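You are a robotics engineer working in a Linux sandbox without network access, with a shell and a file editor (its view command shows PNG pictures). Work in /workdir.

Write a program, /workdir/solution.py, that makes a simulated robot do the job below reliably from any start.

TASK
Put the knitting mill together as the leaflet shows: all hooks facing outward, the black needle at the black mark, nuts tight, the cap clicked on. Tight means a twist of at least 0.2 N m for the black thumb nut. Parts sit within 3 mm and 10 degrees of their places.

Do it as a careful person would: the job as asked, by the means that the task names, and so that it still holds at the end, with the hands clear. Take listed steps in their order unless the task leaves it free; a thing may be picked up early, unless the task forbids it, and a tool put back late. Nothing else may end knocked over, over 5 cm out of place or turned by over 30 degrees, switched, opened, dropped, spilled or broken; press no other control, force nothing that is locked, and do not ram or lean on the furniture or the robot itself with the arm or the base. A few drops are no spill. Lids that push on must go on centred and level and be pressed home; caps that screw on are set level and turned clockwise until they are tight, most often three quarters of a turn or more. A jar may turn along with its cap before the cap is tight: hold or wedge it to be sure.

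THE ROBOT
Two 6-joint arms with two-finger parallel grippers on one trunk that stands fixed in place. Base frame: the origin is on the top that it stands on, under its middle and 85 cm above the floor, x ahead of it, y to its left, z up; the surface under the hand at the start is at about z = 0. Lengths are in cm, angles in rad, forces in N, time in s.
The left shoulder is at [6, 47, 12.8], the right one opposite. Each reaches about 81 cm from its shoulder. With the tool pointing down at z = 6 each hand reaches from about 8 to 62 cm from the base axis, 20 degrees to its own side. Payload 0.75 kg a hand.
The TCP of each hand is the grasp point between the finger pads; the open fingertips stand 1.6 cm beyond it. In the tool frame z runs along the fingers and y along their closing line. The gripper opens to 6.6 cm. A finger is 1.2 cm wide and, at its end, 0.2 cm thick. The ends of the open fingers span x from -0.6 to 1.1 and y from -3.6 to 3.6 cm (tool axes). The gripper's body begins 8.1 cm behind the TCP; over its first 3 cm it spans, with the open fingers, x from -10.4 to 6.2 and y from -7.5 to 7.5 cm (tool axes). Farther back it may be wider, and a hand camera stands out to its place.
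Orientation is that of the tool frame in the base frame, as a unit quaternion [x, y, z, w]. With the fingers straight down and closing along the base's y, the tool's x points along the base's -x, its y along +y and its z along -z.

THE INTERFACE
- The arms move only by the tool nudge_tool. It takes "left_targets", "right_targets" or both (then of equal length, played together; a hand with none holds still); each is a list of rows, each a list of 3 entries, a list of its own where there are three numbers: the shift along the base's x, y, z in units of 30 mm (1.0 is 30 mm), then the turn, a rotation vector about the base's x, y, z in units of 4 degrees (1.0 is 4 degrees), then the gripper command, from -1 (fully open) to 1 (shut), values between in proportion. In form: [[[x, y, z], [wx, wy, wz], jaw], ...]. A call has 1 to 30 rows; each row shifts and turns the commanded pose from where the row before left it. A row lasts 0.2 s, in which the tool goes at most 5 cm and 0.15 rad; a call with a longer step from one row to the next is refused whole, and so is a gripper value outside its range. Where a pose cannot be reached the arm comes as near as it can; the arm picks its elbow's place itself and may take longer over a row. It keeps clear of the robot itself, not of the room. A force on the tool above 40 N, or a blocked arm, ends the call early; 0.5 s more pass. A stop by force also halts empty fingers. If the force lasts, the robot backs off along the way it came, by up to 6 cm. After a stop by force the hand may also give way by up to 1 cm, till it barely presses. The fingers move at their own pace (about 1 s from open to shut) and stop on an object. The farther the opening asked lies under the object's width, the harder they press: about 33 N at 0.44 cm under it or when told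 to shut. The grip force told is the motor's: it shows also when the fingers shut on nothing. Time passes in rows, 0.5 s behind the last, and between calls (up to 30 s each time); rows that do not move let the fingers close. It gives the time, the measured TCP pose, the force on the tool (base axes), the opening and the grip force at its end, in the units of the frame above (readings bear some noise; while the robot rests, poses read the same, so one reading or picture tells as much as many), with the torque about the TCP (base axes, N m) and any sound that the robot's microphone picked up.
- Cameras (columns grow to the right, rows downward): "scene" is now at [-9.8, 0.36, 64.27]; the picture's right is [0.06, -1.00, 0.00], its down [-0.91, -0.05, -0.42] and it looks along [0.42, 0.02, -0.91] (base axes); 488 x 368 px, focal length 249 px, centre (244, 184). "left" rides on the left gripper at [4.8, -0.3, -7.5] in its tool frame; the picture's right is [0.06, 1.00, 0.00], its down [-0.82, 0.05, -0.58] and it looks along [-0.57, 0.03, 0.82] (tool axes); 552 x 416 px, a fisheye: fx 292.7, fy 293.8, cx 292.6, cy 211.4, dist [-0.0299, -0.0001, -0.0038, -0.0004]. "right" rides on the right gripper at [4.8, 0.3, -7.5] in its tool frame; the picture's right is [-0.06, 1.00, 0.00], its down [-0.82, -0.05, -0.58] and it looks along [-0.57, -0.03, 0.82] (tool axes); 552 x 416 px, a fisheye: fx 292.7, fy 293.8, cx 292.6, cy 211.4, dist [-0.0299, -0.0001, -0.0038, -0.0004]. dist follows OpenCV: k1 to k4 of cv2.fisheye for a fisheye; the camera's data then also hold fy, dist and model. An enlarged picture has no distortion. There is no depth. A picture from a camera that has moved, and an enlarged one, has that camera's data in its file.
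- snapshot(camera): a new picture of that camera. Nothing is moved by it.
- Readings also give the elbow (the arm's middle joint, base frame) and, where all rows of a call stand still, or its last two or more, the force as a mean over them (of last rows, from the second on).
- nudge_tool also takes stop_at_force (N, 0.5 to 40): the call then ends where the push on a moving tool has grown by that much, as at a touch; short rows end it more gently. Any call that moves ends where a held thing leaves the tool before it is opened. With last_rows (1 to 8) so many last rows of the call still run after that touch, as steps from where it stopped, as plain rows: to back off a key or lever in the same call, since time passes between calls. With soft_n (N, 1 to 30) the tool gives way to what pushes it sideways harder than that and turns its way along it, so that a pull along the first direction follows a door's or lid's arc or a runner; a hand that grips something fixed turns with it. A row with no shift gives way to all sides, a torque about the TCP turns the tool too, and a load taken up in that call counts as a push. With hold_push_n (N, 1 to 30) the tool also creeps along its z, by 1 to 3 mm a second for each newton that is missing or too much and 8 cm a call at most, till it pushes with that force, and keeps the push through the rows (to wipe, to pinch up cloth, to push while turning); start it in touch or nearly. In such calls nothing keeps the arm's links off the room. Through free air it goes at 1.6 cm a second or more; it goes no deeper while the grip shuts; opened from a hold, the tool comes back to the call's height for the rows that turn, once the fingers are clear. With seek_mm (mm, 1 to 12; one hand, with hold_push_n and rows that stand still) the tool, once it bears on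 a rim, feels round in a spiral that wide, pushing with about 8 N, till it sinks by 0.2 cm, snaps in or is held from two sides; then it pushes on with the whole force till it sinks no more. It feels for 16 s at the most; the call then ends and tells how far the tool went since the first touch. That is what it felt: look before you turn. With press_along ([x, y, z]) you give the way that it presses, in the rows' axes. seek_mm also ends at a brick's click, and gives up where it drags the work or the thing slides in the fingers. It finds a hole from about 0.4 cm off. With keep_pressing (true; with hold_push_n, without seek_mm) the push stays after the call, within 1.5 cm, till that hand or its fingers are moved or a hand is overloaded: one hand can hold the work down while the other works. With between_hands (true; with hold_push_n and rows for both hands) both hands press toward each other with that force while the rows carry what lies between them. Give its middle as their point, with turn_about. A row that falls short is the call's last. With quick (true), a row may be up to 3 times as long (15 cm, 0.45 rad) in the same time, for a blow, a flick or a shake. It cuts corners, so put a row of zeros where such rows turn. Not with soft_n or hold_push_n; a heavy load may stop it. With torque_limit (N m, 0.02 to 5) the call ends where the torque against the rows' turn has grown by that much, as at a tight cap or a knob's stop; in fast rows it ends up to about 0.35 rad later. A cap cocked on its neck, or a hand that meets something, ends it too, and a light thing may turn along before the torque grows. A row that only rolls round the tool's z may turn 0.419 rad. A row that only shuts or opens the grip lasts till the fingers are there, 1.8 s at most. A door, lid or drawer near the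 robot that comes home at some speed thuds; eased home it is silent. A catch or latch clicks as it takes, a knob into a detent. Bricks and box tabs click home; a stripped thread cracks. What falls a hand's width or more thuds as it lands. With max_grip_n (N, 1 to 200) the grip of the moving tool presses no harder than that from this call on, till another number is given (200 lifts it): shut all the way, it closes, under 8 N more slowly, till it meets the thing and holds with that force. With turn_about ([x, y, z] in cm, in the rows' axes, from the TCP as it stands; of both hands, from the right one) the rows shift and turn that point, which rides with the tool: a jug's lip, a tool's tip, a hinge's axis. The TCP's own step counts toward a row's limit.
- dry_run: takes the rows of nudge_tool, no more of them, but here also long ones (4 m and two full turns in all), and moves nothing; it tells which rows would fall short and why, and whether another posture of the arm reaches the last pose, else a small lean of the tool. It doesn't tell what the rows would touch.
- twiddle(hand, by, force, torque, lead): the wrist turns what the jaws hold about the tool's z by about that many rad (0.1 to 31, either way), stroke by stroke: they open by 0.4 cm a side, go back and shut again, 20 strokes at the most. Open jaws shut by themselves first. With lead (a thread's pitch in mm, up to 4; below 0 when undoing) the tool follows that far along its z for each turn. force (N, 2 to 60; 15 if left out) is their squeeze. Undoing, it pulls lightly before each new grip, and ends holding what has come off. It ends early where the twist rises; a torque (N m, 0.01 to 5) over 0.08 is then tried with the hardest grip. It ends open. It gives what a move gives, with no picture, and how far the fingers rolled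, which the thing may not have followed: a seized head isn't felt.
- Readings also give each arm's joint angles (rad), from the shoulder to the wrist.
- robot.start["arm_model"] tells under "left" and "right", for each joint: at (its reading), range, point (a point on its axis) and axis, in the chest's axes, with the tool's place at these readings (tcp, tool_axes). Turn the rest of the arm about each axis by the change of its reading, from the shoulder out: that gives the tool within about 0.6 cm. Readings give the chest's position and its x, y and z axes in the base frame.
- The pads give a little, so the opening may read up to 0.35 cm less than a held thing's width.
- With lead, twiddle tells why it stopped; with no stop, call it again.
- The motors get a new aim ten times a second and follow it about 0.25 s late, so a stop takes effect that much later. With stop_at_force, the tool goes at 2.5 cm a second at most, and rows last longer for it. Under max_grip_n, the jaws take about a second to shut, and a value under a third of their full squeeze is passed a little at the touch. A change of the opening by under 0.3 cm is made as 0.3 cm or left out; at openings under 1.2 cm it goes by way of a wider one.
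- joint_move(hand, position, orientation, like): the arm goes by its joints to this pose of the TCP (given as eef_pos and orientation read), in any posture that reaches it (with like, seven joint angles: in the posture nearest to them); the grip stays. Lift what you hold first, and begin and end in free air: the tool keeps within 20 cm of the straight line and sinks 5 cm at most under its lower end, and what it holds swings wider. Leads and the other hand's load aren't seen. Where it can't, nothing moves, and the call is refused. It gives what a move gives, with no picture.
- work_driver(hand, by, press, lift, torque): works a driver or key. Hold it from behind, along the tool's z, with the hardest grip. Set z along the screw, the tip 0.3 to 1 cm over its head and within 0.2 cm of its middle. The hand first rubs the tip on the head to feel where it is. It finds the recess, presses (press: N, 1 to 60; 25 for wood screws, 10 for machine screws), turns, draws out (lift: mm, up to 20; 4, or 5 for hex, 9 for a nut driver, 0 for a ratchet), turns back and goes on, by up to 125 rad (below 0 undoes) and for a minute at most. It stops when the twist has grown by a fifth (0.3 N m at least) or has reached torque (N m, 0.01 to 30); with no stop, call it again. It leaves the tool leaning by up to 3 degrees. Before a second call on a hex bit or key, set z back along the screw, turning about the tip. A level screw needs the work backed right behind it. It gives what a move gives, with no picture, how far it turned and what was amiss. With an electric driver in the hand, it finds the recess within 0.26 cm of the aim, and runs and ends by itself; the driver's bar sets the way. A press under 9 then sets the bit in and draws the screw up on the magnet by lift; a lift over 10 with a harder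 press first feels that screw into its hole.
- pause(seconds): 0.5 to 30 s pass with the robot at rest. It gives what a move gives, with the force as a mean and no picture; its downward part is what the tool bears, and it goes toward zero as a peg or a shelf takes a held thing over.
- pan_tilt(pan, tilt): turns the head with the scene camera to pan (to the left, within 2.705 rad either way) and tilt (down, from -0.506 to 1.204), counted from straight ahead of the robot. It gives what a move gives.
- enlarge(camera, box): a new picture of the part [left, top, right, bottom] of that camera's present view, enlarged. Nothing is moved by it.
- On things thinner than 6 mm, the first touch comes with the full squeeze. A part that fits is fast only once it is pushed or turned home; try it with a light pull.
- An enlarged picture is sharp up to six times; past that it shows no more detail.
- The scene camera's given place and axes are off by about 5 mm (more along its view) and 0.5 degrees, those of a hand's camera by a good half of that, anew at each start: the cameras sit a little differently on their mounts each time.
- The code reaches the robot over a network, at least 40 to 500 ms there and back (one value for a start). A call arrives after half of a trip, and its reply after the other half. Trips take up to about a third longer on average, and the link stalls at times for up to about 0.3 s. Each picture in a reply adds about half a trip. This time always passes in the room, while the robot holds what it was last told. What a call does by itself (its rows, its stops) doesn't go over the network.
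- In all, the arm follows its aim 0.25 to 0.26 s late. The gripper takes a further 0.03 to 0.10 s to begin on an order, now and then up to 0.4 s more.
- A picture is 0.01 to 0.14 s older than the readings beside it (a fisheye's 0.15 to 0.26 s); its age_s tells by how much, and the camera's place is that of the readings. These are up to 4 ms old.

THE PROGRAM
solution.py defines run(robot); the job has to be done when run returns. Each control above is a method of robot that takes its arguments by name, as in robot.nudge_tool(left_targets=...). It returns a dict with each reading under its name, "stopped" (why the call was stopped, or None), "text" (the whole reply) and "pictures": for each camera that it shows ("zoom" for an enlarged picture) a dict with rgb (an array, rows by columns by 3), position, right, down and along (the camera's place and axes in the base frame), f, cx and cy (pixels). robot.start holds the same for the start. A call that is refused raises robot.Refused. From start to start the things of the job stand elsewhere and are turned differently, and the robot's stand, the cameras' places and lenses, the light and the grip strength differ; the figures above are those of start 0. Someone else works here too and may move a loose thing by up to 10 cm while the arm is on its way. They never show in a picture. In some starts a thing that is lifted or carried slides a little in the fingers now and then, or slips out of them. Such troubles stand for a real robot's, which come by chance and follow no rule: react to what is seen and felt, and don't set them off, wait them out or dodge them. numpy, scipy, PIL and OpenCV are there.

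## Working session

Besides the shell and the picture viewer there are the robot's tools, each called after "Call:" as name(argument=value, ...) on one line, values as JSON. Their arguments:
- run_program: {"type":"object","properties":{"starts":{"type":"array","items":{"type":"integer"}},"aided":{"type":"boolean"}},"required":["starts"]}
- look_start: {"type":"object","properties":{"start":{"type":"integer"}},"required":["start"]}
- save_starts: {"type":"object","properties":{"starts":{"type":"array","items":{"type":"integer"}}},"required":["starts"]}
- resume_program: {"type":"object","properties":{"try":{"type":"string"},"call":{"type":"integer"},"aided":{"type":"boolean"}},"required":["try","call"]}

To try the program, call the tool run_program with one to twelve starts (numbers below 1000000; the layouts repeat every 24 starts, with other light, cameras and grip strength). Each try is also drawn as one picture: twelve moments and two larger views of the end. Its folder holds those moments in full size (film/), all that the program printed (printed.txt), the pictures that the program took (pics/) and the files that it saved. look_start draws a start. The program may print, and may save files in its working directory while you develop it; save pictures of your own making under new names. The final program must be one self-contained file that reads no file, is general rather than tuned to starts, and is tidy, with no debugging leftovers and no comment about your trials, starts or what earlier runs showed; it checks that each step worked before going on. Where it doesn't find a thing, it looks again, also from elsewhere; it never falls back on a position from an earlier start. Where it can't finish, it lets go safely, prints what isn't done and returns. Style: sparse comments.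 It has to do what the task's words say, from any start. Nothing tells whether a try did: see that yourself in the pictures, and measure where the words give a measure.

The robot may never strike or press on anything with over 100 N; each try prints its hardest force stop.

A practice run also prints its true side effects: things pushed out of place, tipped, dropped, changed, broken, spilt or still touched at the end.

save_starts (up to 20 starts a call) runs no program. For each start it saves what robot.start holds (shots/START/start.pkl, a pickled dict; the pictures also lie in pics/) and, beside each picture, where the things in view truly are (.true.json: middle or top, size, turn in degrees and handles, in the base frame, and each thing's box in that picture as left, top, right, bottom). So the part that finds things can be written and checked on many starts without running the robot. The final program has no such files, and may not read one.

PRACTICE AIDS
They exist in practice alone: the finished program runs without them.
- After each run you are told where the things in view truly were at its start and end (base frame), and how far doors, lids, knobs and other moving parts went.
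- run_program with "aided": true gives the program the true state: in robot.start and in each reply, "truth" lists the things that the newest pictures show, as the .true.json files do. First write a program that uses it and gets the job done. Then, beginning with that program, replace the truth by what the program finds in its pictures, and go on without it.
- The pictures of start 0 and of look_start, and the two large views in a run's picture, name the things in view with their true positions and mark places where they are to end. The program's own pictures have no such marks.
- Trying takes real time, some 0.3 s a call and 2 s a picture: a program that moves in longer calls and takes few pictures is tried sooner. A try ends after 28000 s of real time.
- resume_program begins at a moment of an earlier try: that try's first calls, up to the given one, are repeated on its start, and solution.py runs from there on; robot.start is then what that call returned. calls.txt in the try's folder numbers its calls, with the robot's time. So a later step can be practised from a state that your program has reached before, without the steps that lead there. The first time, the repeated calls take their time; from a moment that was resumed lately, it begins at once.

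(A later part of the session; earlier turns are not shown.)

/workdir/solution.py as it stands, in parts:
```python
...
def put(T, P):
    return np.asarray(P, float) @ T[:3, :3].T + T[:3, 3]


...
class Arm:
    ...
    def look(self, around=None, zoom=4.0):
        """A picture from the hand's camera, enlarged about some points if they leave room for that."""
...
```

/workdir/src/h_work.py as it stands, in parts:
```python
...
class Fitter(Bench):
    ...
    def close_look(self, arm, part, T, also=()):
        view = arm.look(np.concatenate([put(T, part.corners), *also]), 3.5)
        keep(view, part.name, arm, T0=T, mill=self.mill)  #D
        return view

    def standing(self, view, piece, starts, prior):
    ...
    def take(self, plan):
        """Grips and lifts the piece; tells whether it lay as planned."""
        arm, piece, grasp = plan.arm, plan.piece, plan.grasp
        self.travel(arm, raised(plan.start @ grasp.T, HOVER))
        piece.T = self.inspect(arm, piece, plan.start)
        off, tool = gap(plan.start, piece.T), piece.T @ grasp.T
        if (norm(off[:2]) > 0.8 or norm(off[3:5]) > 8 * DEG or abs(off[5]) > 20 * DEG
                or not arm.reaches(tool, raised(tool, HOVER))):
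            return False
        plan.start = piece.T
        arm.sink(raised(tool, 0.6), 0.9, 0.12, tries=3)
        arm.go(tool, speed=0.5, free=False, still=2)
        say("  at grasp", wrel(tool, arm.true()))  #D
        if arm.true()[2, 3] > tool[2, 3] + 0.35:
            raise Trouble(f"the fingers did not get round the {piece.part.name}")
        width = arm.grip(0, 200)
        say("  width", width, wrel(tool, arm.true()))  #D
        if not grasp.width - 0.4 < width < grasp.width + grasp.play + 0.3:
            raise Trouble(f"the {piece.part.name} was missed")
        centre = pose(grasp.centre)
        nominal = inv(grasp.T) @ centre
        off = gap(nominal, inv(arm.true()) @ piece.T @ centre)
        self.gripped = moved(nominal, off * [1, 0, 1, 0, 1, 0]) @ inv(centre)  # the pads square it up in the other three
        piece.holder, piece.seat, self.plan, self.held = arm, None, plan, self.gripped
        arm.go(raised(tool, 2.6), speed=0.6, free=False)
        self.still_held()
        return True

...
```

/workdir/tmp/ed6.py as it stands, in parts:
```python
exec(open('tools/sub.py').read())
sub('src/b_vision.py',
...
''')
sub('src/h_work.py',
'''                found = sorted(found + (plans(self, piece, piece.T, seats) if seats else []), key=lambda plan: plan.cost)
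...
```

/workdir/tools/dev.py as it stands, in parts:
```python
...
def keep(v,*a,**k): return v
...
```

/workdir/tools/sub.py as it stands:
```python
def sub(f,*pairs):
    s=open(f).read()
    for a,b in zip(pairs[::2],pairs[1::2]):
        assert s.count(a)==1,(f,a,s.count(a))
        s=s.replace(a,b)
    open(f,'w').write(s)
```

```bash
cd /workdir && python3 - <<'P'
exec(open('tools/sub.py').read())
sub('src/h_work.py', "  # the pads square it up in the other three", "  # the pads square up the rest")
sub('src/h_work.py', """        view = arm.look(np.concatenate([put(T, part.corners), *also]), 3.5)
        keep(view, part.name, arm, T0=T, mill=self.mill)  #D
        return view
""", """        return arm.look(np.concatenate([put(T, part.corners), *also]), 3.5)
""")
P
./final.sh; awk 'length>120' solution.py; python3 -m pyflakes solution.py 2>&1 | head; cp solution.py tmp/final_053.py; sed -n 1,420p solution.py
```

```text
1878 solution.py
python3.13: No module named pyflakes
"""Assembles the knitting mill. Lengths are in cm, poses are 4 x 4 matrices."""
import contextlib
import functools
import itertools
import re

import cv2
import numpy as np
from scipy import ndimage
from scipy.optimize import least_squares
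from scipy.spatial import ConvexHull
from scipy.spatial.transform import Rotation

X, Y, Z = np.eye(3)
DEG = np.pi / 180
DOWN = np.diag([-1.0, 1.0, -1.0])


class Trouble(Exception):
    pass


def unit(v):
    return v / (np.linalg.norm(v, axis=-1, keepdims=True) + 1e-12)


def norm(v):
    return float(np.linalg.norm(v))


def wrap(a, period=2 * np.pi):
    return (a + period / 2) % period - period / 2


def rot(w):
    a = norm(w)
    if a < 1e-12:
        return np.eye(3)
    x, y, z = np.asarray(w) / a
    k = np.array([[0, -z, y], [z, 0, -x], [-y, x, 0]])
    return np.eye(3) + np.sin(a) * k + (1 - np.cos(a)) * k @ k


def rotvec(R):
    return Rotation.from_matrix(R).as_rotvec()


def pose(p=(0, 0, 0), R=None):
    T = np.eye(4)
    T[:3, 3] = p
    if R is not None:
        T[:3, :3] = R
    return T


def inv(T):
    return pose(-T[:3, :3].T @ T[:3, 3], T[:3, :3].T)


def put(T, P):
    return np.asarray(P, float) @ T[:3, :3].T + T[:3, 3]


def spin(a):
    return pose(R=rot(Z * a))


def heading(v):
    return float(np.arctan2(v[1], v[0]))


def radial(a):
    return np.stack([np.cos(a), np.sin(a), 0 * a], -1)


def gap(A, B):
    """Shift and turn, in the outer axes, that lead from pose A to pose B."""
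    return np.r_[B[:3, 3] - A[:3, 3], rotvec(B[:3, :3] @ A[:3, :3].T)]


def moved(T, d):
    d = np.r_[d, np.zeros(6 - len(d))]
    return pose(T[:3, 3] + d[:3], rot(d[3:]) @ T[:3, :3])


def raised(T, dz):
    return moved(T, Z * dz)


def at_height(T, z):
    return raised(T, z - T[2, 3])


def level(T):
    return pose([*T[:2, 3], 0], rot(Z * heading(T[:3, 0])))


def tilt(T):
    return float(np.arccos(np.clip(T[2, 2], -1, 1)))


def hand_pose(p, yaw=0.0, lean=0.0):
    """A hand over p, its camera behind it as seen along yaw, its fingers leaning ahead (degrees)."""
    return pose(p, rot(Z * yaw * DEG) @ rot(-Y * lean * DEG) @ DOWN)


# ---------------------------------------------------------------- vision

# hue and its tolerance in degrees, the saturations where the colour begins and is sure, their change with hue
HUES = {"pink": (343, 22, 0.09, 0.15, 0), "red": (0, 14, 0.45, 0.62, 0), "orange": (22, 12, 0.5, 0.62, 0.02),
        "yellow": (48, 17, 0.37, 0.52, -0.02), "green": (108, 34, 0.17, 0.27, 0), "teal": (173, 19, 0.23, 0.36, 0),
        "wood": (32, 12, 0.15, 0.24, 0)}
GREY = np.array([0.93, 1.0, 1.065])  # the board's colour, to which each camera is balanced
BLOOM = 0.4  # pixels by which the brighter side spreads over an edge, per unit of contrast


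def ramp(v, low, high):
    return np.clip((v - low) / (high - low), 0, 1)


def likeness(colour, rgb, around=0.62):
    """How much each pixel looks like the colour, from 0 to 1, amid things as bright as around."""
    h, s, v = np.moveaxis(cv2.cvtColor(rgb.astype(np.float32), cv2.COLOR_RGB2HSV), -1, 0)
    if colour == "white":
        return ramp(v, 0.4, 0.65) * ramp(s, 0.3, 0.16)
    if colour == "pale":
        return ramp(v, 0.25, 0.4) * ramp(s, 0.32, 0.22) * ramp(rgb[..., 2] / (rgb[..., 0] + 0.01), 1.06, 0.98)
    if colour == "black":
        return ramp(v / around, 0.8, 0.56) * ramp(s * v, 0.16, 0.08)
    cool = (rgb[..., 1] - rgb[..., 0]) / (v + 0.03)
    if colour == "blue":
        return ramp(abs(h - 205), 34, 22) * ramp(cool, 0.09, 0.125) * ramp(v, 0.08, 0.18)
    if colour == "bluish":
        return ramp(abs(h - 195), 50, 38) * ramp(cool, 0.045, 0.075) * ramp(v, 0.08, 0.18)
    hue, width, faint, sure, slope = HUES[colour]
    off = wrap(h - hue, 360)
    s = s - slope * off * (ramp(v, 0.95, 0.82) if colour == "orange" else 1)  # overexposed orange turns yellowish
    return ramp(abs(off), 1.3 * width, 0.8 * width) * ramp(s, faint, sure) * ramp(v, 0.08, 0.18)


class View:
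    def __init__(self, picture, gain=1.0):
        self.rgb = np.minimum(np.asarray(picture["rgb"]) / 255 * gain, 1).astype(np.float32)
        axes = np.array([picture["right"], picture["down"], picture["along"]], float).T
        self.T = pose(picture["position"], Rotation.from_matrix(axes).as_matrix())
        self.f = np.array([picture["f"], picture.get("fy", picture["f"])], float)
        self.c = np.array([picture["cx"], picture["cy"]], float) - 0.5
        self.dist = picture["dist"] if picture.get("model") == "fisheye" else None
        self.size = np.array(self.rgb.shape[1::-1])
        self.hands = []

    def stretch(self, angle):
        return 1 + sum(k * angle ** (2 * i + 2) for i, k in enumerate(self.dist))

    def project(self, P):
        Q = put(inv(self.T), P)
        if self.dist is None:
            return Q[..., :2] / np.maximum(Q[..., 2:], 1e-3) * self.f + self.c
        angle = np.minimum(np.arccos(np.clip(unit(Q)[..., 2:], -1, 1)), 1.5)
        return unit(Q[..., :2]) * angle * self.stretch(angle) * self.f + self.c

    def rays(self, uv):
        m = (np.asarray(uv, float) - self.c) / self.f
        if self.dist is None:
            d = np.concatenate([m, np.ones_like(m[..., :1])], -1)
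        else:
            angle = r = np.linalg.norm(m, axis=-1, keepdims=True)
            for _ in range(6):
                angle = r / self.stretch(angle)
            d = np.concatenate([unit(m) * np.sin(angle), np.cos(angle)], -1)
        return unit(d @ self.T[:3, :3].T)

    def on_plane(self, uv, z):
        d = self.rays(uv)
        return self.T[:3, 3] + d * (z - self.T[2, 3]) / np.minimum(d[..., 2:], -1e-3)

    def shows(self, uv, margin=3):
        inside = ((uv > margin) & (uv < self.size - 1 - margin)).all(-1)
        if self.dist is not None:
            inside &= np.linalg.norm((uv - self.c) / self.f, axis=-1) < 0.93
        return inside

    def box(self, P, zoom):
        """The part of the picture that holds the points, for an enlargement by zoom at most."""
        uv = self.project(np.atleast_2d(P))
        half = np.clip(0.6 * np.ptp(uv, axis=0).max() + 6, self.size / zoom / 2, self.size / 2)
        middle = np.clip((uv.min(0) + uv.max(0)) / 2, half, self.size - half)
        return np.r_[middle - half, middle + half].round().astype(int).tolist()

    def clear(self, P, things):
        """Which points are in the picture and not hidden."""
        rays = P - self.T[:3, 3]
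        depth = cast(self.hands + things, self.T[:3, 3], unit(rays))[0]
        return self.shows(self.project(P)) & (depth > np.linalg.norm(rays, axis=1) - 0.1)

    def scale(self, P):
        """Pixels to the cm at a point."""
        return self.f[0] / norm(P - self.T[:3, 3])

    def mask(self, colour):
        rgb = cv2.GaussianBlur(self.rgb, (0, 0), 0.7)
        if colour == "white":
            return ramp(rgb.min(2) / np.percentile(rgb.min(2), 99.5), 0.74, 0.88) * likeness(colour, rgb)
        if colour != "black":
            return likeness(colour, rgb)
        grey = ramp(np.ptp(rgb, axis=2) / (rgb.max(2) + 0.02), 0.36, 0.26) * (rgb.min(2) < 0.8)
        reach = 2.5 * self.f[0] / self.T[2, 3]
        weight = grey * rgb.max(2) ** 2 + 1e-3
        around = ndimage.uniform_filter(weight * rgb.max(2), 2 * reach) / ndimage.uniform_filter(weight, 2 * reach)
        return likeness(colour, rgb, np.maximum(around, 0.3))

    def sample(self, uv):
        uv = uv.astype(np.float32)
        return cv2.remap(self.rgb, uv[..., 0], uv[..., 1], cv2.INTER_CUBIC,
                         borderMode=cv2.BORDER_REPLICATE).clip(0, 1)


class Solid:
    """A convex body less some convex holes, with points strewn along its edges."""

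    def __init__(self, corners, colour, holes=(), step=0.15, traced=True):
        self.corners = corners = np.asarray(corners, float)
        self.colour, self.holes, self.traced = colour, holes, traced
        hull = ConvexHull(corners)
        self.planes = np.unique(hull.equations.round(5), axis=0)
        self.middle = (corners.min(0) + corners.max(0)) / 2
        self.radius = np.linalg.norm(corners - self.middle, axis=1).max()
        rows = []
        for i, others in enumerate(hull.neighbors):
            for k, j in enumerate(others):
                n, m = hull.equations[i, :3], hull.equations[j, :3]
                if j > i and n @ m < 0.9999:
                    a, b = corners[np.delete(hull.simplices[i], k)]
                    count = max(1, round(norm(b - a) / step))
                    rows += [(a + (b - a) * (t + 0.5) / count, (b - a) / count, n, m)
                             for t in range(count)]
        self.edges = np.array(rows)
        rims = [h.edges[abs(self.depth(h.edges[:, 0])) < 2e-3] for h in holes if h.traced]
        self.rims = np.concatenate(rims) if rims else self.edges[:0]

    def depth(self, P):
        return -(P @ self.planes[:, :3].T + self.planes[:, 3]).max(-1)

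    def inset(self, P):
        """How far points lie within the outline, seen from above."""
        sides = self.planes[abs(self.planes[:, 2]) < 0.01]
        return -(P @ sides[:, :3].T + sides[:, 3]).max(-1)

    def span(self, eye, rays):
        slope = rays @ self.planes[:, :3].T
        slope[abs(slope) < 1e-9] = 1e-9
        t = -(self.planes[:, :3] @ eye + self.planes[:, 3]) / slope
        return np.where(slope < 0, t, -1e9).max(1), np.where(slope > 0, t, 1e9).min(1)

    def hit(self, eye, rays):
        enter, leave = self.span(eye, rays)
        colours = np.full(len(rays), self.colour, object)
        for hole in self.holes:
            a, b = hole.span(eye, rays)
            through = (a < enter + 0.01) & (b > enter) & (b > a)
            enter = np.where(through, b, enter)
            colours[through] = hole.colour
        return np.where((enter < leave - 0.01) & (enter > 0), enter, np.inf), colours

    def outline(self, eye, creases=False):
        to_eye = eye - self.edges[:, 0]
        front = (self.edges[:, 2:] * to_eye[:, None]).sum(-1) > 0
        sharp = creases & front[:, 0] & ((self.edges[:, 2] * self.edges[:, 3]).sum(1) < 0.8)
        return np.concatenate([self.edges[sharp | (front[:, 0] != front[:, 1])], self.rims])[:, :2]


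def cast(things, eye, rays):
    """Distance and colour of what each ray meets first among (solids, pose) pairs."""
    depth = np.full(len(rays), np.inf)
    colours = np.full(len(rays), "", object)
    for solids, T in things:
        e, d = put(inv(T), eye), rays @ T[:3, :3]
        for solid in solids:
            v = solid.middle - e
            near = np.flatnonzero(v @ v - (d @ v) ** 2 < solid.radius ** 2)
            if len(near):
                t, c = solid.hit(e, d[near])
                first = t < depth[near]
                depth[near[first]], colours[near[first]] = t[first], c[first]
    return depth, colours


def contour(view, shape, T, others):
    """Outline points of the shape that the view should show, with the colours beside them."""
    eye = view.T[:3, 3]
    parts = [(s.outline(put(inv(T), eye)), s.colour) for s in shape if s.traced]
    edges = np.concatenate([e for e, _ in parts])
    own = np.concatenate([np.full(len(e), c, object) for e, c in parts])
    P, run = put(T, edges[:, 0]), edges[:, 1] @ T[:3, :3].T
    uv = view.project(P)
    length = np.linalg.norm(view.project(P + run) - uv, axis=1)
    keep = view.shows(uv) & (np.diff(np.floor(np.cumsum(length) / 2.5), prepend=0) > 0)
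    local, P, run, own = edges[keep, 0], P[keep], run[keep], own[keep]
    distance = np.linalg.norm(P - eye, axis=1)
    ray = unit(P - eye)
    side = unit(np.cross(ray, run)) * 1.3 / view.f[0]
    depth, colours = cast([(shape, T)] + list(others), eye,
                          unit(np.concatenate([ray, ray + side, ray - side])))
    (_, plus, minus), depth = colours.reshape(3, -1), depth.reshape(3, -1)
    keep = (depth[0] > distance - 0.12) & ((plus == own) != (minus == own))
    keep &= np.where(plus == own, depth[2], depth[1]) > distance - 0.5
    side[plus == own] *= -1
    uv = view.project(P)
    tangent = unit(view.project(P + 0.1 * run) - uv)
    normal = tangent[:, ::-1] * [1, -1]
    normal *= np.sign(((view.project(P + side * distance[:, None]) - uv) * normal).sum(1))[:, None]
    beyond = np.where(plus == own, minus, plus)
    return local[keep], uv[keep], normal[keep], own[keep], beyond[keep]


def find_edges(view, uv, normal, own, beyond, reach):
    """The best colour edge along each normal: its offset in pixels, weight and contrast."""
    steps = np.arange(-reach - 2.5, reach + 2.6, 0.5)
    line = uv[:, None] + normal[:, None] * steps[:, None]
    aside = normal[:, None, ::-1] * [1, -1]
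    rgb = sum(view.sample(line + k * aside) for k in (-0.8, 0, 0.8)) / 3
    slope = np.linalg.norm(ndimage.gaussian_filter1d(rgb, 1.3, 1, order=1), axis=2)
    like = np.zeros(slope.shape)
    for colour in set(own):
        like[own == colour] = likeness(colour, rgb[own == colour], rgb[own == colour].max((1, 2))[:, None] + 0.01)
    dark = beyond == "hole"
    light = rgb[dark].mean(2)
    like[dark] = ramp(light / (light.max(1, keepdims=True) + 1e-3), 0.45, 0.9)
    behind = np.zeros(slope.shape)
    for colour in set(beyond) & set(HUES):
        rows = (beyond == colour) & np.isin(own, ("blue", "black"))
        if rows.any():
            behind[rows] = -likeness(colour, rgb[rows])
    cool = ramp((rgb[..., 2] - rgb[..., 0]) / (rgb.max(2) + 0.03), 0, 0.16)
    cool[(own != "blue") | (beyond == "")] = 0
    fall = np.max([np.maximum(a[:, 1:-9] - a[:, 9:-1], a[:, 3:-7] - a[:, 7:-3]) for a in (like, behind, cool)], 0)
    left, mid, right = slope[:, 4:-6], slope[:, 5:-5], slope[:, 6:-4]
    weight = ramp(fall, 0.1, 0.5) * ramp(mid, 0.008, 0.03) * ((mid >= left) & (mid > right))
    best = (weight * np.sqrt(mid) * np.exp(-(steps[5:-5] / reach) ** 2)).argmax(1)
    light = np.log(rgb.mean(2) + 0.05)
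    a, b, c, w, contrast = (v[np.arange(len(uv)), best]
                            for v in (left, mid, right, weight, light[:, 1:-9] - light[:, 9:-1]))
    return steps[5:-5][best] + 0.25 * (a - c) / np.minimum(a - 2 * b + c, -1e-6), w, contrast


def align(view, shape, T, others, reach=0.3):
    """The level shift that lays a shape's edges on the strongest in a view, and how far it stands out."""
    edges = np.concatenate([s.outline(put(inv(T), view.T[:3, 3]), True) for s in shape])
    P, run = put(T, edges[:, 0]), edges[:, 1] @ T[:3, :3].T
    clear = view.clear(P, [(shape, T)] + others)
    if clear.mean() < 0.25:
        return np.zeros(3), 0.0
    P, run, width = P[clear], run[clear], 0.025 * view.scale(P[0])
    normal = unit(view.project(P + 0.1 * run) - view.project(P))[:, ::-1] * [width, -width]
    steps = np.arange(-reach, reach + 0.01, 0.02)
    shifts = np.array([(x, y, 0) for x in steps for y in steps])
    uv = view.project(P + shifts[:, None])
    light = np.log(cv2.GaussianBlur(view.rgb, (0, 0), width) + 0.1)
    a, b = (cv2.remap(light, *np.moveaxis(np.float32(uv + k * normal), -1, 0), cv2.INTER_LINEAR) for k in (1, -1))
    score = np.sqrt(np.linalg.norm(a - b, axis=2)).mean(1)
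    best = (score * np.exp(-(shifts ** 2).sum(1) / (1.4 * reach) ** 2)).argmax()
    return shifts[best], float(score[best] / np.median(score))


def spread(shift, turn, axes=None, pivot=(0, 0, 0)):
    """Information matrix of a pose known to these cm and degrees along the axes, at a point off its origin."""
    sigma = np.r_[np.ones(3) * shift, np.ones(3) * turn * DEG]
    B = np.kron(np.eye(2), np.eye(3) if axes is None else axes[:3, :3])
    lever = np.eye(6)
    lever[:3, 3:] = np.cross(np.eye(3), pivot).T
    return lever.T @ B @ np.diag(sigma ** -2.0) @ B.T @ lever


class Fit:
    """The pose that lays a shape's outline on the edges in some views."""

    def __init__(self, views, shape, guess, prior, others=(), reaches=(7, 4, 2.5, 2), start=None):
        self.T = guess if start is None else start
        self.info, self.share, self.count, self.bloom = np.zeros((6, 6)), 0.0, 0.0, BLOOM
        for reach in reaches:
            found = []
            for view in views:
                local, uv, normal, own, beyond = contour(view, shape, self.T, view.hands + list(others))
                if len(uv):
                    offset, weight, contrast = find_edges(view, uv, normal, own, beyond, reach)
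                    found.append((view, local, uv + normal * offset[:, None], normal, weight, contrast))
            if not found:
                return
            self.settle(found, guess, prior, reach)

    def settle(self, found, guess, prior, reach):
        weight, contrast = (np.concatenate([f[k] for f in found]) for k in (4, 5))
        for scale in np.maximum(reach * np.array([1.0, 0.6, 0.4, 0.3]), 0.7):
            J, miss = [], []
            for view, local, target, normal, _, _ in found:
                P = put(self.T, local)
                uv = view.project(P)
                g = np.stack([((view.project(P + 1e-3 * e) - uv) * normal).sum(1) for e in (X, Y, Z)], 1)
                J.append(1e3 * np.c_[g, np.cross(P - self.T[:3, 3], g)])
                miss.append(((target - uv) * normal).sum(1))
            J, miss = np.c_[np.concatenate(J), contrast], np.concatenate(miss) - self.bloom * contrast
            w = weight / (1 + (miss / scale) ** 2) ** 2
            trust = w / (0.6 + 0.12 * reach) ** 2
            H = J.T @ (J * trust[:, None])
            H[6, 6] += 25
            self.info = H[:6, :6] - np.outer(H[6, :6], H[6, :6]) / H[6, 6]
            H[:6, :6] += prior
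            pull = J.T @ (miss * trust) + np.r_[prior @ gap(self.T, guess), 25 * (BLOOM - self.bloom)]
            step = np.linalg.solve(H, pull)
            self.T, self.bloom = moved(self.T, step[:6]), self.bloom + step[6]
        self.count = float(w.sum())
        self.share = self.count / len(w)


# ---------------------------------------------------------------- the kit's shapes

def prism(outline, low, high):
    return np.array([[x, y, z] for z in (low, high) for x, y in outline])
```

```bash
cd /workdir && sed -n 420,900p solution.py
```

```text
def box(x, y, z):
    return np.array([[a, b, c] for a in x for b in y for c in z], float)


def disc(radius, low, high, sides=32, at=(0, 0)):
    return prism(radius * radial(np.arange(sides) * 2 * np.pi / sides)[:, :2] + at, low, high)


def rounded(x, y, radius):
    a = np.linspace(0, np.pi / 2, 6)
    return [(cx + sx * radius * (np.cos(t) - 1), cy + sy * radius * (np.sin(t) - 1))
            for cx, sx in zip(x, (-1, 1)) for cy, sy in zip(y, (-1, 1)) for t in a]


def hole(corners, colour="hole", traced=True, step=0.15):
    return Solid(corners, colour, step=step, traced=traced)


@functools.lru_cache(64)
def fingers(width):
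    wedge = np.r_[box((-0.12, 0.88), (-0.02, 0.15), [1.5]), box((-1.9, 1.9), (0.49, 2.33), [-3.5])]
    root = np.r_[box((-1.9, 2.0), (0.49, 3.6), [-3.5]), box((-2.9, 3.7), (0.8, 4.0), [-6.3])]
    return [Solid((corners + Y * width / 2) * [1, side, 1], "black", step=step, traced=corners is wedge)
            for corners, step in ((wedge, 0.12), (root, 9)) for side in (-1, 1)]

OPEN = 6.6
PALM = [Solid(corners, "black", step=9, traced=False) for corners in (  # rail, bracket and camera
    box((-3.7, 4.1), (-7.9, 7.9), (-13, -7.7)), box((-11.2, 4.1), (-3.3, 3.3), (-17, -8.1)),
    box((2.5, 7.0), (-2.0, 2.0), (-10.5, -7.0)))]


def station(radius, degrees, z):
    return pose(radius * radial(degrees * DEG) + z * Z, rot(Z * degrees * DEG))

BOARD, DECK, TOP = 0.9, 2.25, 7.1
SLOTS = [station(4.8, 30 * k, TOP) for k in range(12)]
MARKED = 6
MARK = box((-5.6, -5.4), (-0.15, 0.15), [TOP])
STUDS = [station(9.8, -60, 6.1), station(9.8, 120, 6.1)]
SHAFT = station(9.28, 230, 7.6)
SOCKET = station(8.8, 35, 4.5)
FRAME = pose([1.75, 9.93, 2.9])
MILL = [
    Solid(disc(5.78, DECK, TOP, 48), "white", step=0.2, holes=[
        hole(disc(3.7, DECK, TOP, 48), "white"),
        *(hole(put(T, box((-0.45, 0.45), (-0.35, 0.35), (-3, 0))), traced=k != MARKED, step=0.1)
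          for k, T in enumerate(SLOTS))]),
    Solid(prism(rounded((-8.71, 8.71), (-12.13, 12.13), 1.96), 1.0, DECK), "pink", step=0.2),
    Solid(put(SOCKET, disc(1.18, -2.3, 0)), "pink", [hole(put(SOCKET, box((-0.55, 0.55), (-0.55, 0.55), (-2, 0))))]),
    *(Solid(put(T, disc(0.28, -3.8, -0.1, 8)), "steel", traced=False) for T in (*STUDS, SHAFT)),
    *(Solid(box(x, (-0.35, 0.35), (TOP - 0.5, TOP + 0.02)), "black", traced=False)
      for x in ((-5.85, -5.3), (-4.3, -3.68))),
]
DRUM_TOP = np.concatenate([disc(radius, TOP, TOP, 48)[:48] for radius in (3.7, 4.2, 4.7, 5.2)])
STUD_END = [Solid(np.r_[disc(0.3, -0.9, -0.08, 24), disc(0.22, -0.08, 0, 24)], "steel", step=0.04)]
SHAFT_END = [Solid(np.r_[disc(0.4, -1, -0.15, 24), disc(0.25, -0.15, 0, 24)], "steel", step=0.04)]
FRAME_BARS = [Solid(box((-1.35, 1.35), (-1.95, 1.95), (-0.65, 0)), "pink", step=0.1,
                    holes=[hole(box((-1.1, 1.1), (-1.7, 1.7), (-0.65, 0)), step=0.1)])]
SOCKET_TOP = [Solid(disc(1.18, -1, 0), "pink", [hole(box((-0.55, 0.55), (-0.55, 0.55), (-2, 0)), step=0.04)])]


def needle(colour):
    profiles = ([(-0.4, 0.3), (0.4, 0.3), (0.4, 5), (0, 5.6), (-0.4, 5.6)],
                [(-0.4, 5.6), (0, 5.6), (0, 6.62), (-0.4, 6.62)],
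                [(-0.4, 6.62), (0.9, 6.62), (0.6, 7.1), (-0.1, 7.1)],
                [(0.55, 6.62), (0.9, 6.62), (0.9, 5.93), (0.7, 5.93)])
    pieces = [prism(p, -0.3, 0.3)[:, [0, 2, 1]] for p in profiles]
    pieces[0] = np.r_[pieces[0], box((-0.25, 0.25), (-0.15, 0.15), [0])]
    return [Solid(corners, colour, step=0.06) for corners in pieces]


def ring(colour, outer, height):
    return Solid(disc(outer, 0, height, 48), colour, [hole(disc(5.9, 0, height, 48), colour)])

LUG = [(6.5, -1.27), (10.27, -1.27), (11.1, -0.54), (11.1, 0.54), (10.27, 1.27), (6.5, 1.27)]
GEAR_RING = [ring("yellow", 6.88, 1.4)]
CLAMP_RING = [ring("teal", 6.9, 1)] + [
    Solid(prism(LUG, 0, 1) * [s, 1, 1], "teal", [hole(disc(0.39, 0, 1, 16, (9.8 * s, 0)), step=0.06)]) for s in (-1, 1)]
NUT = [Solid(disc(1.34, 0.45, 1.5, 12), "black", [hole(disc(0.34, 0.5, 1.5, 16), step=0.05)], step=0.06),
       Solid(disc(0.6, 0, 0.45, 8), "black", traced=False)]
BLUE_NEEDLE, BLACK_NEEDLE = needle("blue"), needle("black")
RACK_HOLES = np.arange(-9, 9.1, 3.6)
RACK = [Solid(box((-1.3, 1.3), (-10.4, 10.4), (0, 2)), "wood", step=0.1,
              holes=[hole(box((-0.45, 0.45), (y - 0.35, y + 0.35), (0.1, 2)), step=0.1) for y in RACK_HOLES])]
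BLOCK = [Solid(box((-1.3, 1.3), (-1.3, 1.3), (0, 2)), "wood", step=0.1)]
WHEEL = [Solid(np.r_[disc(2.7, 3.47, 4.37), disc(2.62, 4.37, 4.45)], "white",
               [hole(disc(0.46, 3.47, 4.45, 16), step=0.06)], step=0.1),
         Solid(disc(2.15, 0, 1.3), "white", step=0.1), Solid(disc(0.9, 1.3, 3.47, 12), "white", traced=False),
         Solid(np.r_[disc(0.55, 4.45, 6.37, 16, (2.1, 0)), disc(0.38, 6.37, 6.57, 16, (2.1, 0))], "pink", step=0.08)]
CAP = [Solid(np.r_[disc(0.85, 0, 1.2, 24), disc(0.5, 1.2, 1.5, 24)], "red", step=0.05)]
COUNTER = [Solid(np.r_[box((-1.6, 1.6), (-1, 1), (0.2, 2.2)), box((-1.4, 1.4), (-0.8, 0.8), [0])], "orange", step=0.08),
           Solid(box((-1.2, 1.2), (-0.6, 0.6), (2.195, 2.215)), "white", step=0.08)]
GUIDE = [Solid(corners, "green", step=0.07) for corners in (
    np.r_[box((-0.5, 0.5), (-0.5, 0.5), (0.3, 8.5)), box((-0.35, 0.35), (-0.35, 0.35), [0])],
    box((0.5, 2.07), (-0.45, 0.45), (7.7, 8.5)), disc(0.63, 7.7, 8.5, 24, (2.07, 0)))]


class Grasp:
    """The hand's pose in a part's frame: the pads meet at centre, and the fingertips go deep beyond it.

    A grasp with play meets the faces askew, so that the part may stay that much wider in it.
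    """

    def __init__(self, centre, width, yaw, deep, pitch=0, spare=1.4, pad=0.38, cost=0.0, play=0.0, roll=0):
        self.centre, self.width, self.play = np.array(centre, float), width, play
        self.opening = min(OPEN, width + play + spare)
        self.T = pose(centre, rot(X * roll * DEG)) @ hand_pose(0 * Z, yaw, pitch) @ pose([-pad, 0, deep - 1.5])
        self.cost = cost + 0.5 * (1.4 - spare)


class Part:
    """A kind of loose part: its looks, how it may be held and how it may lie.

    It looks the same after a turn by period degrees, and fits its hole again after a turn by key degrees.
    """

    def __init__(self, name, shape, colours, period, grasps, lying=(), key=360):
        self.name, self.shape, self.colours, self.period, self.grasps = name, shape, colours.split(), period, grasps
        self.corners = np.concatenate([s.corners for s in shape])
        self.middle = (self.corners.min(0) + self.corners.max(0)) / 2
        self.radius = np.linalg.norm(self.corners - self.middle, axis=1).max()
        self.turns, self.keys = ([spin(a * DEG) for a in range(0, 360, step)] for step in (period or 20, key))
        rolls = [pose(R=rot(w * 90 * DEG)) for w in (0 * Z, *lying)]
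        self.rests = [raised(T, BOARD - put(T, self.corners)[:, 2].min()) for T in rolls]

    def yaws(self, T):
        """The degrees of turn about the upright within which the part at that pose looks different."""
        return self.period if abs(T[2, 2]) > 0.9 else 360


def side_grasps(heights, width, thickness):
    """Grasps across a lying bar, leaning so that it can be stood up afterwards."""
    return [Grasp((0, 0, z), width, yaw, (thickness / 2 - short - 0.5 * np.sin(lean * DEG)) / np.cos(lean * DEG),
                  side * (90 - lean), spare, cost=0.1 * i + 0.02 * abs(lean - 40) + 6 * (short - 0.08))
            for i, z in enumerate(heights) for yaw in (90, -90) for side in (1, -1)
            for lean in (0, 20, 30, 40, 50) for spare, short in ((1.4, 0.08), (0.8, 0.08), (0.8, 0.3), (0.45, 0.2))]

NEEDLE_GRASPS = [Grasp((0.08, 0, 5.9), 0.6, 180, 0.6), Grasp((-0.1, 0, 5.9), 0.6, 0, 0.6, cost=1.5),
                 *side_grasps((4.4,), 0.8, 0.7)]
YELLOW = Part("yellow gear ring", GEAR_RING, "yellow", 0, [Grasp((6.45, 0, 1.05), 1.05, yaw, 0.3) for yaw in (90, -90)])
TEAL = Part("teal clamp ring", CLAMP_RING, "teal", 180,
            [Grasp((8, 0, 0.55), 2.54, 180, 0.35), Grasp((8.2, 0, 0.55), 2.54, 0, 0.35, cost=1.5)])
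THUMB_NUT = Part("black thumb nut", NUT, "black", 30,
                 [Grasp((0, 0, 1.0), 2.65, 15, 0.55, spare=spare, pad=0) for spare in (1.4, 0.8)])
BLACK = Part("black needle", BLACK_NEEDLE, "black", 360, NEEDLE_GRASPS, (X, -X), 180)
BLUE = Part("blue needle", BLUE_NEEDLE, "blue", 360, NEEDLE_GRASPS, (X, -X), 180)
CRANK = Part("white crank wheel", WHEEL, "white pink", 360,
             [Grasp((0, 0, 3.92), 5.4, yaw, 0.4, pad=0.3, cost=0.3 * (1 - np.cos(yaw * DEG)) * (abs(yaw) > 120))
              for yaw in range(-180, 180, 15)]
             + [Grasp((0, 0, 3.92), 5.4, yaw, 0.6, side * (81 - lean), pad=0.3, cost=2.5)
                for yaw in range(0, 360, 30) for side in (1, -1) for lean in (0, 25, 35, 45)],
             0.9 * radial(np.arange(0, 360, 30) * DEG))
RED = Part("red cap", CAP, "red", 0,
           [Grasp((0, 0, 0.7), 1.7, 90, 0.4, pitch, spare, 0.3, cost=1.5 * (pitch != 0))
            for pitch in (0, -20, 20, -40, 40, -50, 50, -90, 90) for spare in (1.4, 0.8)], (X, -X))
PRESS = Grasp((0, 0, 1.5), 0, 0, 0).T  # the shut fingertips on the cap
ORANGE = Part("orange row counter", COUNTER, "orange", 180,
              [Grasp((0, 0, 1.55), width, yaw, 0.45, pitch, cost=0.02 * abs(pitch) + 0.1 * width)
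               for yaw, width in ((0, 2.0), (90, 3.2)) for pitch in range(-45, 46, 15)]
              + [Grasp((0, 0, 1.55), width, yaw + side * skew, 0.45, -30, cost=2 + 0.05 * skew, play=0.03 * skew)
                 for yaw, width, skew in ((0, 2.0, 15), (0, 2.0, 30), (90, 3.2, 15)) for side in (1, -1)])
GREEN = Part("green yarn guide", GUIDE, "green", 360,
             [Grasp((0, 0, 7.4), 1.0, yaw, 0.6, pitch, cost=0.02 * abs(pitch) + 0.5 * (yaw == 180))
              for yaw, pitch in ((0, 0), (0, 15), (0, -12), (180, 15), (180, 30))]
             + [Grasp((2.0, 0, 8.1), 0.8, yaw, 0.45, cost=0.5, roll=roll) for yaw in (0, 180) for roll in (90, -90)]
             + side_grasps((4.8, 5.6, 4.0), 1.0, 1.0), (X, -X), 90)


class Seat:
    """Where a part is put, in the mill's frame: on the mill, in a rack or, with no holder, on the board.

    The part first touches at entry above that and is let go at release. The hand's
    camera sees the landmark, a (shape, pose) pair, with the part held at lookout above the entry.
    """

    def __init__(self, part, T, entry, release=0.0, landmark=None, lookout=1.3, cost=0.0, holder=MILL):
        self.part, self.T, self.entry, self.release, self.cost = part, T, entry, release, cost
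        self.landmark, self.lookout, self.holder = landmark, lookout, holder

SEATS = [
    Seat(YELLOW, pose([0, 0, DECK]), TOP - DECK, TOP - DECK - 0.55),
    Seat(TEAL, station(0, 120, 3.9), TOP - 3.9),
    *(Seat(THUMB_NUT, at_height(T, 4.9), 1.15, 0.55, (STUD_END, T), 4.2) for T in STUDS),
    Seat(BLACK, at_height(SLOTS[MARKED], 4.6), 2.5, lookout=5.0),
    *(Seat(BLUE, at_height(T, 4.6), 2.5, lookout=3.3) for T in SLOTS[MARKED + 1:] + SLOTS[:MARKED]),
    Seat(CRANK, pose(at_height(SHAFT, DECK)[:3, 3], rot(-Z * 90 * DEG)), 7.6 - DECK),
    Seat(RED, at_height(SHAFT, 6.7), 0.9, 0.3, (SHAFT_END, SHAFT), 3.2),
    Seat(ORANGE, at_height(FRAME, DECK) @ spin(90 * DEG), 2.9 - DECK, 0.0, (FRAME_BARS, FRAME), 3.5),
    Seat(GREEN, at_height(SOCKET, 2.5) @ spin(np.pi), 2.0, 0.0, (SOCKET_TOP, SOCKET), 3.5),
]


# ---------------------------------------------------------------- the arms

FRICTION = np.array([2.5, 14, 4, 3, 3.5, 3]) * 1e-3  # rad by which a moving joint trails its command
GIVE = np.array([1, 4, 1, 0, 0, 0]) * 1e-3  # rad by which it trails for each N m
USUAL_LOAD = np.array([0, 5, 3, 0, 0, 0])


class Arm:
    """One arm, moved in true poses.

    It learns two things as it works: how far the joints, the shoulder and the
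    camera truly lie from their readings, and how far the joints trail their commands.
    """

    def __init__(self, robot, side, sounds):
        self.robot, self.side, self.sounds = robot, side, sounds
        start = robot.start
        model = start["arm_model"][side]
        chest = np.subtract(start[side + "_eef_pos"], model["tcp"])
        self.joints = [i for i, axis in enumerate(model["axis"]) if any(axis)]
        self.axes = unit(np.array(model["axis"])[self.joints])
        self.points = np.array(model["point"])[self.joints] + chest
        self.zero = np.array(model["at"])[self.joints]
        self.limits = np.array(model["range"])[self.joints] + [0.04, -0.04]
        self.limits[[2, 4], 0] = 0.42, 0.25  # clear of the stretched elbow and the straight wrist
        self.tip = pose(model["tcp"] + chest, Rotation.from_matrix(np.transpose(model["tool_axes"])).as_matrix())
        self.sign, self.spin = np.sign(self.points[0, 1]), np.sign(self.axes[5] @ self.tip[:3, 2])
        self.note(start)
        self.whole, self.gain = View(start["pictures"][side]), np.ones(3)
        self.lens = inv(self.tip) @ self.whole.T
        self.jaw, self.drag = OPEN, [0.05]  # drag: the torques read while the wrist turned freely
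        # joint offsets, give under load, shoulder's place, camera's shift and turn
        self.errors = np.zeros(21)
        self.error_prior = np.diag(np.r_[np.full(6, 3 * DEG), np.array([1, 1, 2, 8, 4, 1]) * 1e-3,
                                         0.8, 0.8, 0.25, np.full(3, 0.3), np.full(3, 0.4 * DEG)] ** -2.0)
        self.sightings = []
        # command's offset, sag under load, friction, friction under load, local rest
        self.lag = np.r_[np.zeros(12), FRICTION, np.zeros(12)]
        self.lag_cov = np.diag(np.r_[np.zeros(6), np.array([0, 1.5, 3, 6, 6, 0]) * 1e-3, FRICTION / 2,
                                     np.array([0, 1.5, 1.5, 0, 0, 0]) * 1e-3, np.full(6, 3e-3)] ** 2)
        self.anchor()

    def note(self, reply):
        """Takes the joint angles that agree best with all of the rounded readings."""
        self.reply, self.width = reply, reply[self.side + "_grip_width"]
        self.sounds += re.findall("snap|pop", str(reply.get("heard")))
        told = pose(reply[self.side + "_eef_pos"], Rotation.from_quat(reply[self.side + "_orientation"]).as_matrix())
        q = (np.array(reply[self.side + "_joint angles"])[self.joints] / DEG).round(1) * DEG
        T, J, _ = self.chain(q)
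        info = spread(0.015, 0.05)
        self.q = q + np.linalg.solve(J.T @ info @ J + np.eye(6) / (0.03 * DEG) ** 2, J.T @ info @ gap(T, told))

    def anchor(self, doubt=1.0):
        """Starts the record of the command anew, after a call that has moved it on its own."""
        self.command, self.aim = self.chain(self.q)[0], self.q
        self.lag[:6] = self.lag_cov[:6] = self.lag_cov[:, :6] = 0
        self.lag_cov[:6, :6] = np.linalg.inv(spread(0.6 * doubt, 0.7 * doubt))

    def chain(self, q):
        """The tool's pose, its Jacobian and a rough gravity torque at each joint."""
        T, axes, points = np.eye(4), [], []
        for axis, point, angle in zip(self.axes, self.points, q - self.zero):
            axes.append(T[:3, :3] @ axis)
            points.append(put(T, point))
            R = rot(axis * angle)
            T = T @ pose(point - R @ point, R)
        T, axes, points = T @ self.tip, np.array(axes), np.array(points)
        mass = np.array([0, 0, 0.7, 0.6, 0.3, 0.8])
        lever = np.array([mass[j:] @ (points[j:] - points[j]) for j in range(6)])
        load = (np.cross(lever, -0.1 * Z) * axes).sum(1)
        return T, np.r_[np.cross(axes, T[:3, 3] - points).T, axes.T], load

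    def solve(self, T, q):
        for _ in range(40):
            now, J, _ = self.chain(q)
            step = np.linalg.lstsq(J, gap(now, T), rcond=None)[0]
            q = q + step / max(1, abs(step).max() / 0.4)
            if abs(step).max() < 1e-4:
                return q
        return None

    def bent(self, q):
        return q + self.errors[:6] + self.errors[6:12] * (self.chain(q)[2] - USUAL_LOAD)

    def true(self, q=None):
        return moved(self.chain(self.bent(self.q if q is None else q))[0], self.errors[12:15])

    def mount(self):
        return moved(self.lens, self.errors[15:])

    def angles(self, T, near=None):
        """The readings at which the tool truly is at T, or None if that is out of reach."""
        if near is None:
            across = T[:2, 3] - self.points[0, :2]
            waist = heading(across) * self.axes[0, 2]
            near = np.array([waist, 0, 1.5, 0, 1.6, 0])
            turned = self.chain(near)[0]
            near[5] = heading(turned[:3, :3].T @ T[:3, 0]) * (self.chain(near)[1][3:, 5] @ turned[:3, 2])
        goal = self.solve(moved(T, -self.errors[12:15]), near)
        if goal is None:
            return None
        q = 2 * goal - self.bent(goal)
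        q = wrap(q + goal - self.bent(q))
        return q if (q > self.limits[:, 0]).all() and (q < self.limits[:, 1]).all() else None

    def reaches(self, *poses):
        return all(self.angles(T) is not None for T in poses)

    def aloft(self, T, z):
        """The pose at that height, leaning outward as far as the wrist needs it to."""
        T = at_height(T, z)
        axis = unit(np.cross(T[:3, 3] - self.points[0], Z))
        for lean in range(0, 50, 5):
            leaning = moved(T, np.r_[0, 0, 0, axis * lean * DEG])
            if self.reaches(leaning):
                return leaning
        return None

    def meets_robot(self, *targets):
        """Whether the robot's shoulder or post is in the way to the last target, or close to it."""
        qs = self.path(targets, 3)
        shoulder, post = (unit((p - targets[-1][:3, 3]) * [1, 1, 0]) for p in (self.points[0], 0))
        qs = [qs[i] for i in np.linspace(0, len(qs) - 1, 16).round().astype(int)[1:]]
        poses = [self.command] + [self.chain(q + self.trail(q, np.zeros(6)) @ self.lag)[0] for q in qs]
        rows = [self.row(gap(a, b)) for a, b in zip(poses, poses[1:])]
        rows += [self.row(np.r_[shift, 0, 0, 0]) for shift in (shoulder, 0.6 * post - shoulder)]
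        return "fall short" in self.robot.dry_run(**{self.side + "_targets": rows})["text"]

    def trail(self, q, way):
        T, J, load = self.chain(q)
        offset = np.linalg.inv(J)
        return np.c_[offset[:, :3], offset[:, 3:] @ T[:3, :3], np.diag(load), np.diag(way),
                     np.diag(way * (abs(load) - 5)), np.eye(6)]

    def path(self, targets, speed):
        qs, T0 = [self.q], self.true()
        for T1 in targets:
            q0, q1 = qs[-1], self.angles(T1)
            if q1 is None:
                raise Trouble(f"the {self.side} hand cannot reach {T1[:3, 3].round(1)}")
            turn = abs(q1 - q0)
            count = int(max(norm(gap(T0, T1)[:3]) / speed, (turn[5] + turn[0]) / 0.1 if turn[5] > 0.3 else 0,
                            norm(gap(T0, T1)[3:]) / 0.1, turn[:5].max() / 0.13)) + 1
            for s in np.arange(1, count + 1) / count:
                blend = q0 + s * (q1 - q0)
                T = pose(T0[:3, 3] + s * (T1[:3, 3] - T0[:3, 3]), self.true(blend)[:3, :3])
                q = self.angles(T, blend)
                qs.append(blend if q is None else q)
            T0 = T1
        return qs

    def row(self, d=np.zeros(6)):
        return [(d[:3] / 3).tolist(), (d[3:] / (4 * DEG)).tolist(), float(np.clip(1 - 2 * self.jaw / OPEN, -1, 1))]

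    def send(self, rows, **options):
        for i in range(0, len(rows), 30):
            try:
                self.note(self.robot.nudge_tool(**{self.side + "_targets": rows[i:i + 30]}, **options))
            except self.robot.Refused as refusal:
                self.anchor()
                raise Trouble(f"a move was refused: {refusal}") from refusal
            if self.reply["stopped"] or "as far as" in self.reply["text"]:
                self.anchor(0.3 if "now the measured" in self.reply["text"] else 1)
                return False
        return True

    def go(self, *targets, speed=3.0, free=True, still=1, push=0.0):
        """Moves along straight lines, pushing down with push N; tells whether the call ran through."""
        qs = self.path(targets, speed)
        centre = self.trail(self.q, np.zeros(6)) @ self.lag
        band = self.trail(self.q, np.ones(6)) @ self.lag - centre
        way = np.clip((self.aim - self.q - centre) / np.maximum(band, 1e-3), -1, 1)
        rows, edge, driven = [], self.q, np.zeros(6, bool)
        for q in qs[1:]:
            going = abs(q - edge) > 5e-4
            way, edge, driven = np.where(going, np.sign(q - edge), way), np.where(going, q, edge), driven | going
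            self.aim = q + self.trail(q, way) @ self.lag - GIVE * self.chain(q)[1][2] * push / 100
            T = self.chain(self.aim)[0]
            d = gap(self.command, T)
            parts = int(max(norm(d[:3]) / 4.9, norm(d[3:]) / 0.148)) + 1
            rows += [self.row(d / parts)] * parts
            self.command = T
        before = self.q
        if not self.send(rows + [self.row()] * still):
            return False
        if free:
            self.learn_lag(self.trail(self.q, way)[driven], (self.aim - self.q)[driven], norm(self.q[:5] - before[:5]))
        return True

    def fly(self, *targets):
        if not self.go(*targets, still=3):
            raise Trouble(f"the {self.side} arm was stopped on its way: {self.reply['stopped']}")

    def learn_lag(self, H, seen, travel):
        self.lag_cov[24:, 24:] += np.eye(6) * (0.5e-3 ** 2 + 4e-3 ** 2 * min(travel, 1))
        gain = self.lag_cov @ H.T @ np.linalg.inv(H @ self.lag_cov @ H.T + np.eye(len(H)) * 1.6e-3 ** 2)
        self.lag = self.lag + gain @ (seen - H @ self.lag)
        self.lag_cov = self.lag_cov - gain @ H @ self.lag_cov

    def sink(self, T, start, within, points=((0, 0, 1.2),), tries=5):
        """Comes down to T from start above it, correcting until the tool's points are in line."""
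        for height in [start] + [0.0] * tries:
            sunk = min(0.0, self.true()[2, 3] - 0.05 - T[2, 3] - height)
            if not self.go(raised(T, height + max(sunk, -0.2 - height)), speed=1.0, still=2):
                raise Trouble(f"the {self.side} hand met something on its way down")
            miss = put(self.true(), points) - put(T, points)
            if height == 0 and np.linalg.norm(miss[:, :2], axis=1).max() < within and abs(miss[:, 2].mean()) < 0.25:
                return True
        return False

    def ease(self):
        """Takes the command back to where friction alone holds the arm."""
        self.aim = self.q + self.trail(self.q, np.zeros(6)) @ self.lag
        T = self.chain(self.aim)[0]
        d, self.command = gap(self.command, T), T
        self.send([self.row(d / 2)] * 2)

    def roll(self, angle, step=0.4, still=0, **options):
        """Turns the last joint alone, clockwise as seen from the wrist; tells whether the call ran through."""
        count = int(abs(angle) / step) + 1
        axis = self.command[:3, :3] @ rot(-self.lag[3:6]) @ Z
        d = np.r_[0, 0, 0, axis * angle / count]
        self.command = moved(self.command, d * count)
        self.aim = self.aim + np.eye(6)[5] * angle * self.spin
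        return self.send([self.row(d)] * count + [self.row()] * still, **options)

    def grip(self, width, force=None):
        self.jaw = width
        self.send([self.row()], **({} if force is None else {"max_grip_n": force}))
        return self.width

    def look(self, around=None, zoom=4.0):
        """A picture from the hand's camera, enlarged about some points if they leave room for that."""
        self.whole.T = self.true() @ self.mount()
        box = None if around is None else self.whole.box(around, zoom)
        if box is None or box[2] - box[0] > 0.75 * self.whole.size[0]:
            view = View(self.robot.snapshot(camera=self.side)["pictures"][self.side], self.gain)
        else:
            view = View(self.robot.enlarge(camera=self.side, box=box)["pictures"]["zoom"], self.gain)
        view.q, view.fingers = self.q, fingers(self.width)
        return self.place(view)

    def place(self, view):
        view.tool = self.true(view.q)
        view.T = view.tool @ self.mount()
        view.hands = [(view.fingers, view.tool)]
        return view

    def see_fingers(self, *views):
        """Learns from the fingers' outline where the camera sits on the hand."""
        view = views[0]
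        for v in views:
            v.hands = []
        fit = Fit(views, view.fingers, view.tool, spread(0.4, 0.4), reaches=(24, 16, 9, 5, 3, 2))
        if fit.share > 0.35:
            turn = np.kron(np.eye(2), view.tool[:3, :3])
            cov = np.linalg.inv(turn.T @ fit.info @ turn + spread(5, 20)) + np.linalg.inv(spread(0.03, 0.2))
            self.sightings.append((None, inv(view.T) @ fit.T, np.linalg.inv(cov), np.eye(4)))
            self.refit()
        for v in views:
            self.place(v)
        return fit

    def calibrate(self, view, fit, mill):
        """Takes in where a picture showed the mill."""
        lever = np.eye(6)
        lever[:3, 3:] = np.cross(np.eye(3), fit.T[:3, 3] - view.T[:3, 3]).T
        cov = np.linalg.inv(fit.info + spread(5, 20)) + lever @ np.linalg.inv(spread(0.02, 0.06)) @ lever.T
        self.sightings.append((view.q, inv(view.T) @ fit.T, np.linalg.inv(cov), mill))
        self.refit()
        self.place(view)

    def refit(self):
        for _ in range(3):
            H, pull = self.error_prior.copy(), -self.error_prior @ self.errors
            for q, seen, info, place in self.sightings:
                tool, J = np.eye(4), np.zeros((6, 15))
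                if q is not None:
                    tool, joints = self.true(q), self.chain(self.bent(q))[1]
                eye = tool @ self.mount()
                there, R = eye @ seen, tool[:3, :3]
                if q is not None:
                    joints[:3] += np.cross(joints[3:].T, there[:3, 3] - tool[:3, 3]).T
                    J = np.c_[joints, joints * (self.chain(q)[2] - USUAL_LOAD), np.eye(6, 3)]
                J = np.c_[J, np.r_[R, 0 * R], np.r_[np.cross(R.T, there[:3, 3] - eye[:3, 3]).T, R]]
                miss = gap(there, place)
                info = info / (1 + miss @ info @ miss / 30)
                H, pull = H + J.T @ info @ J, pull + J.T @ info @ miss
```

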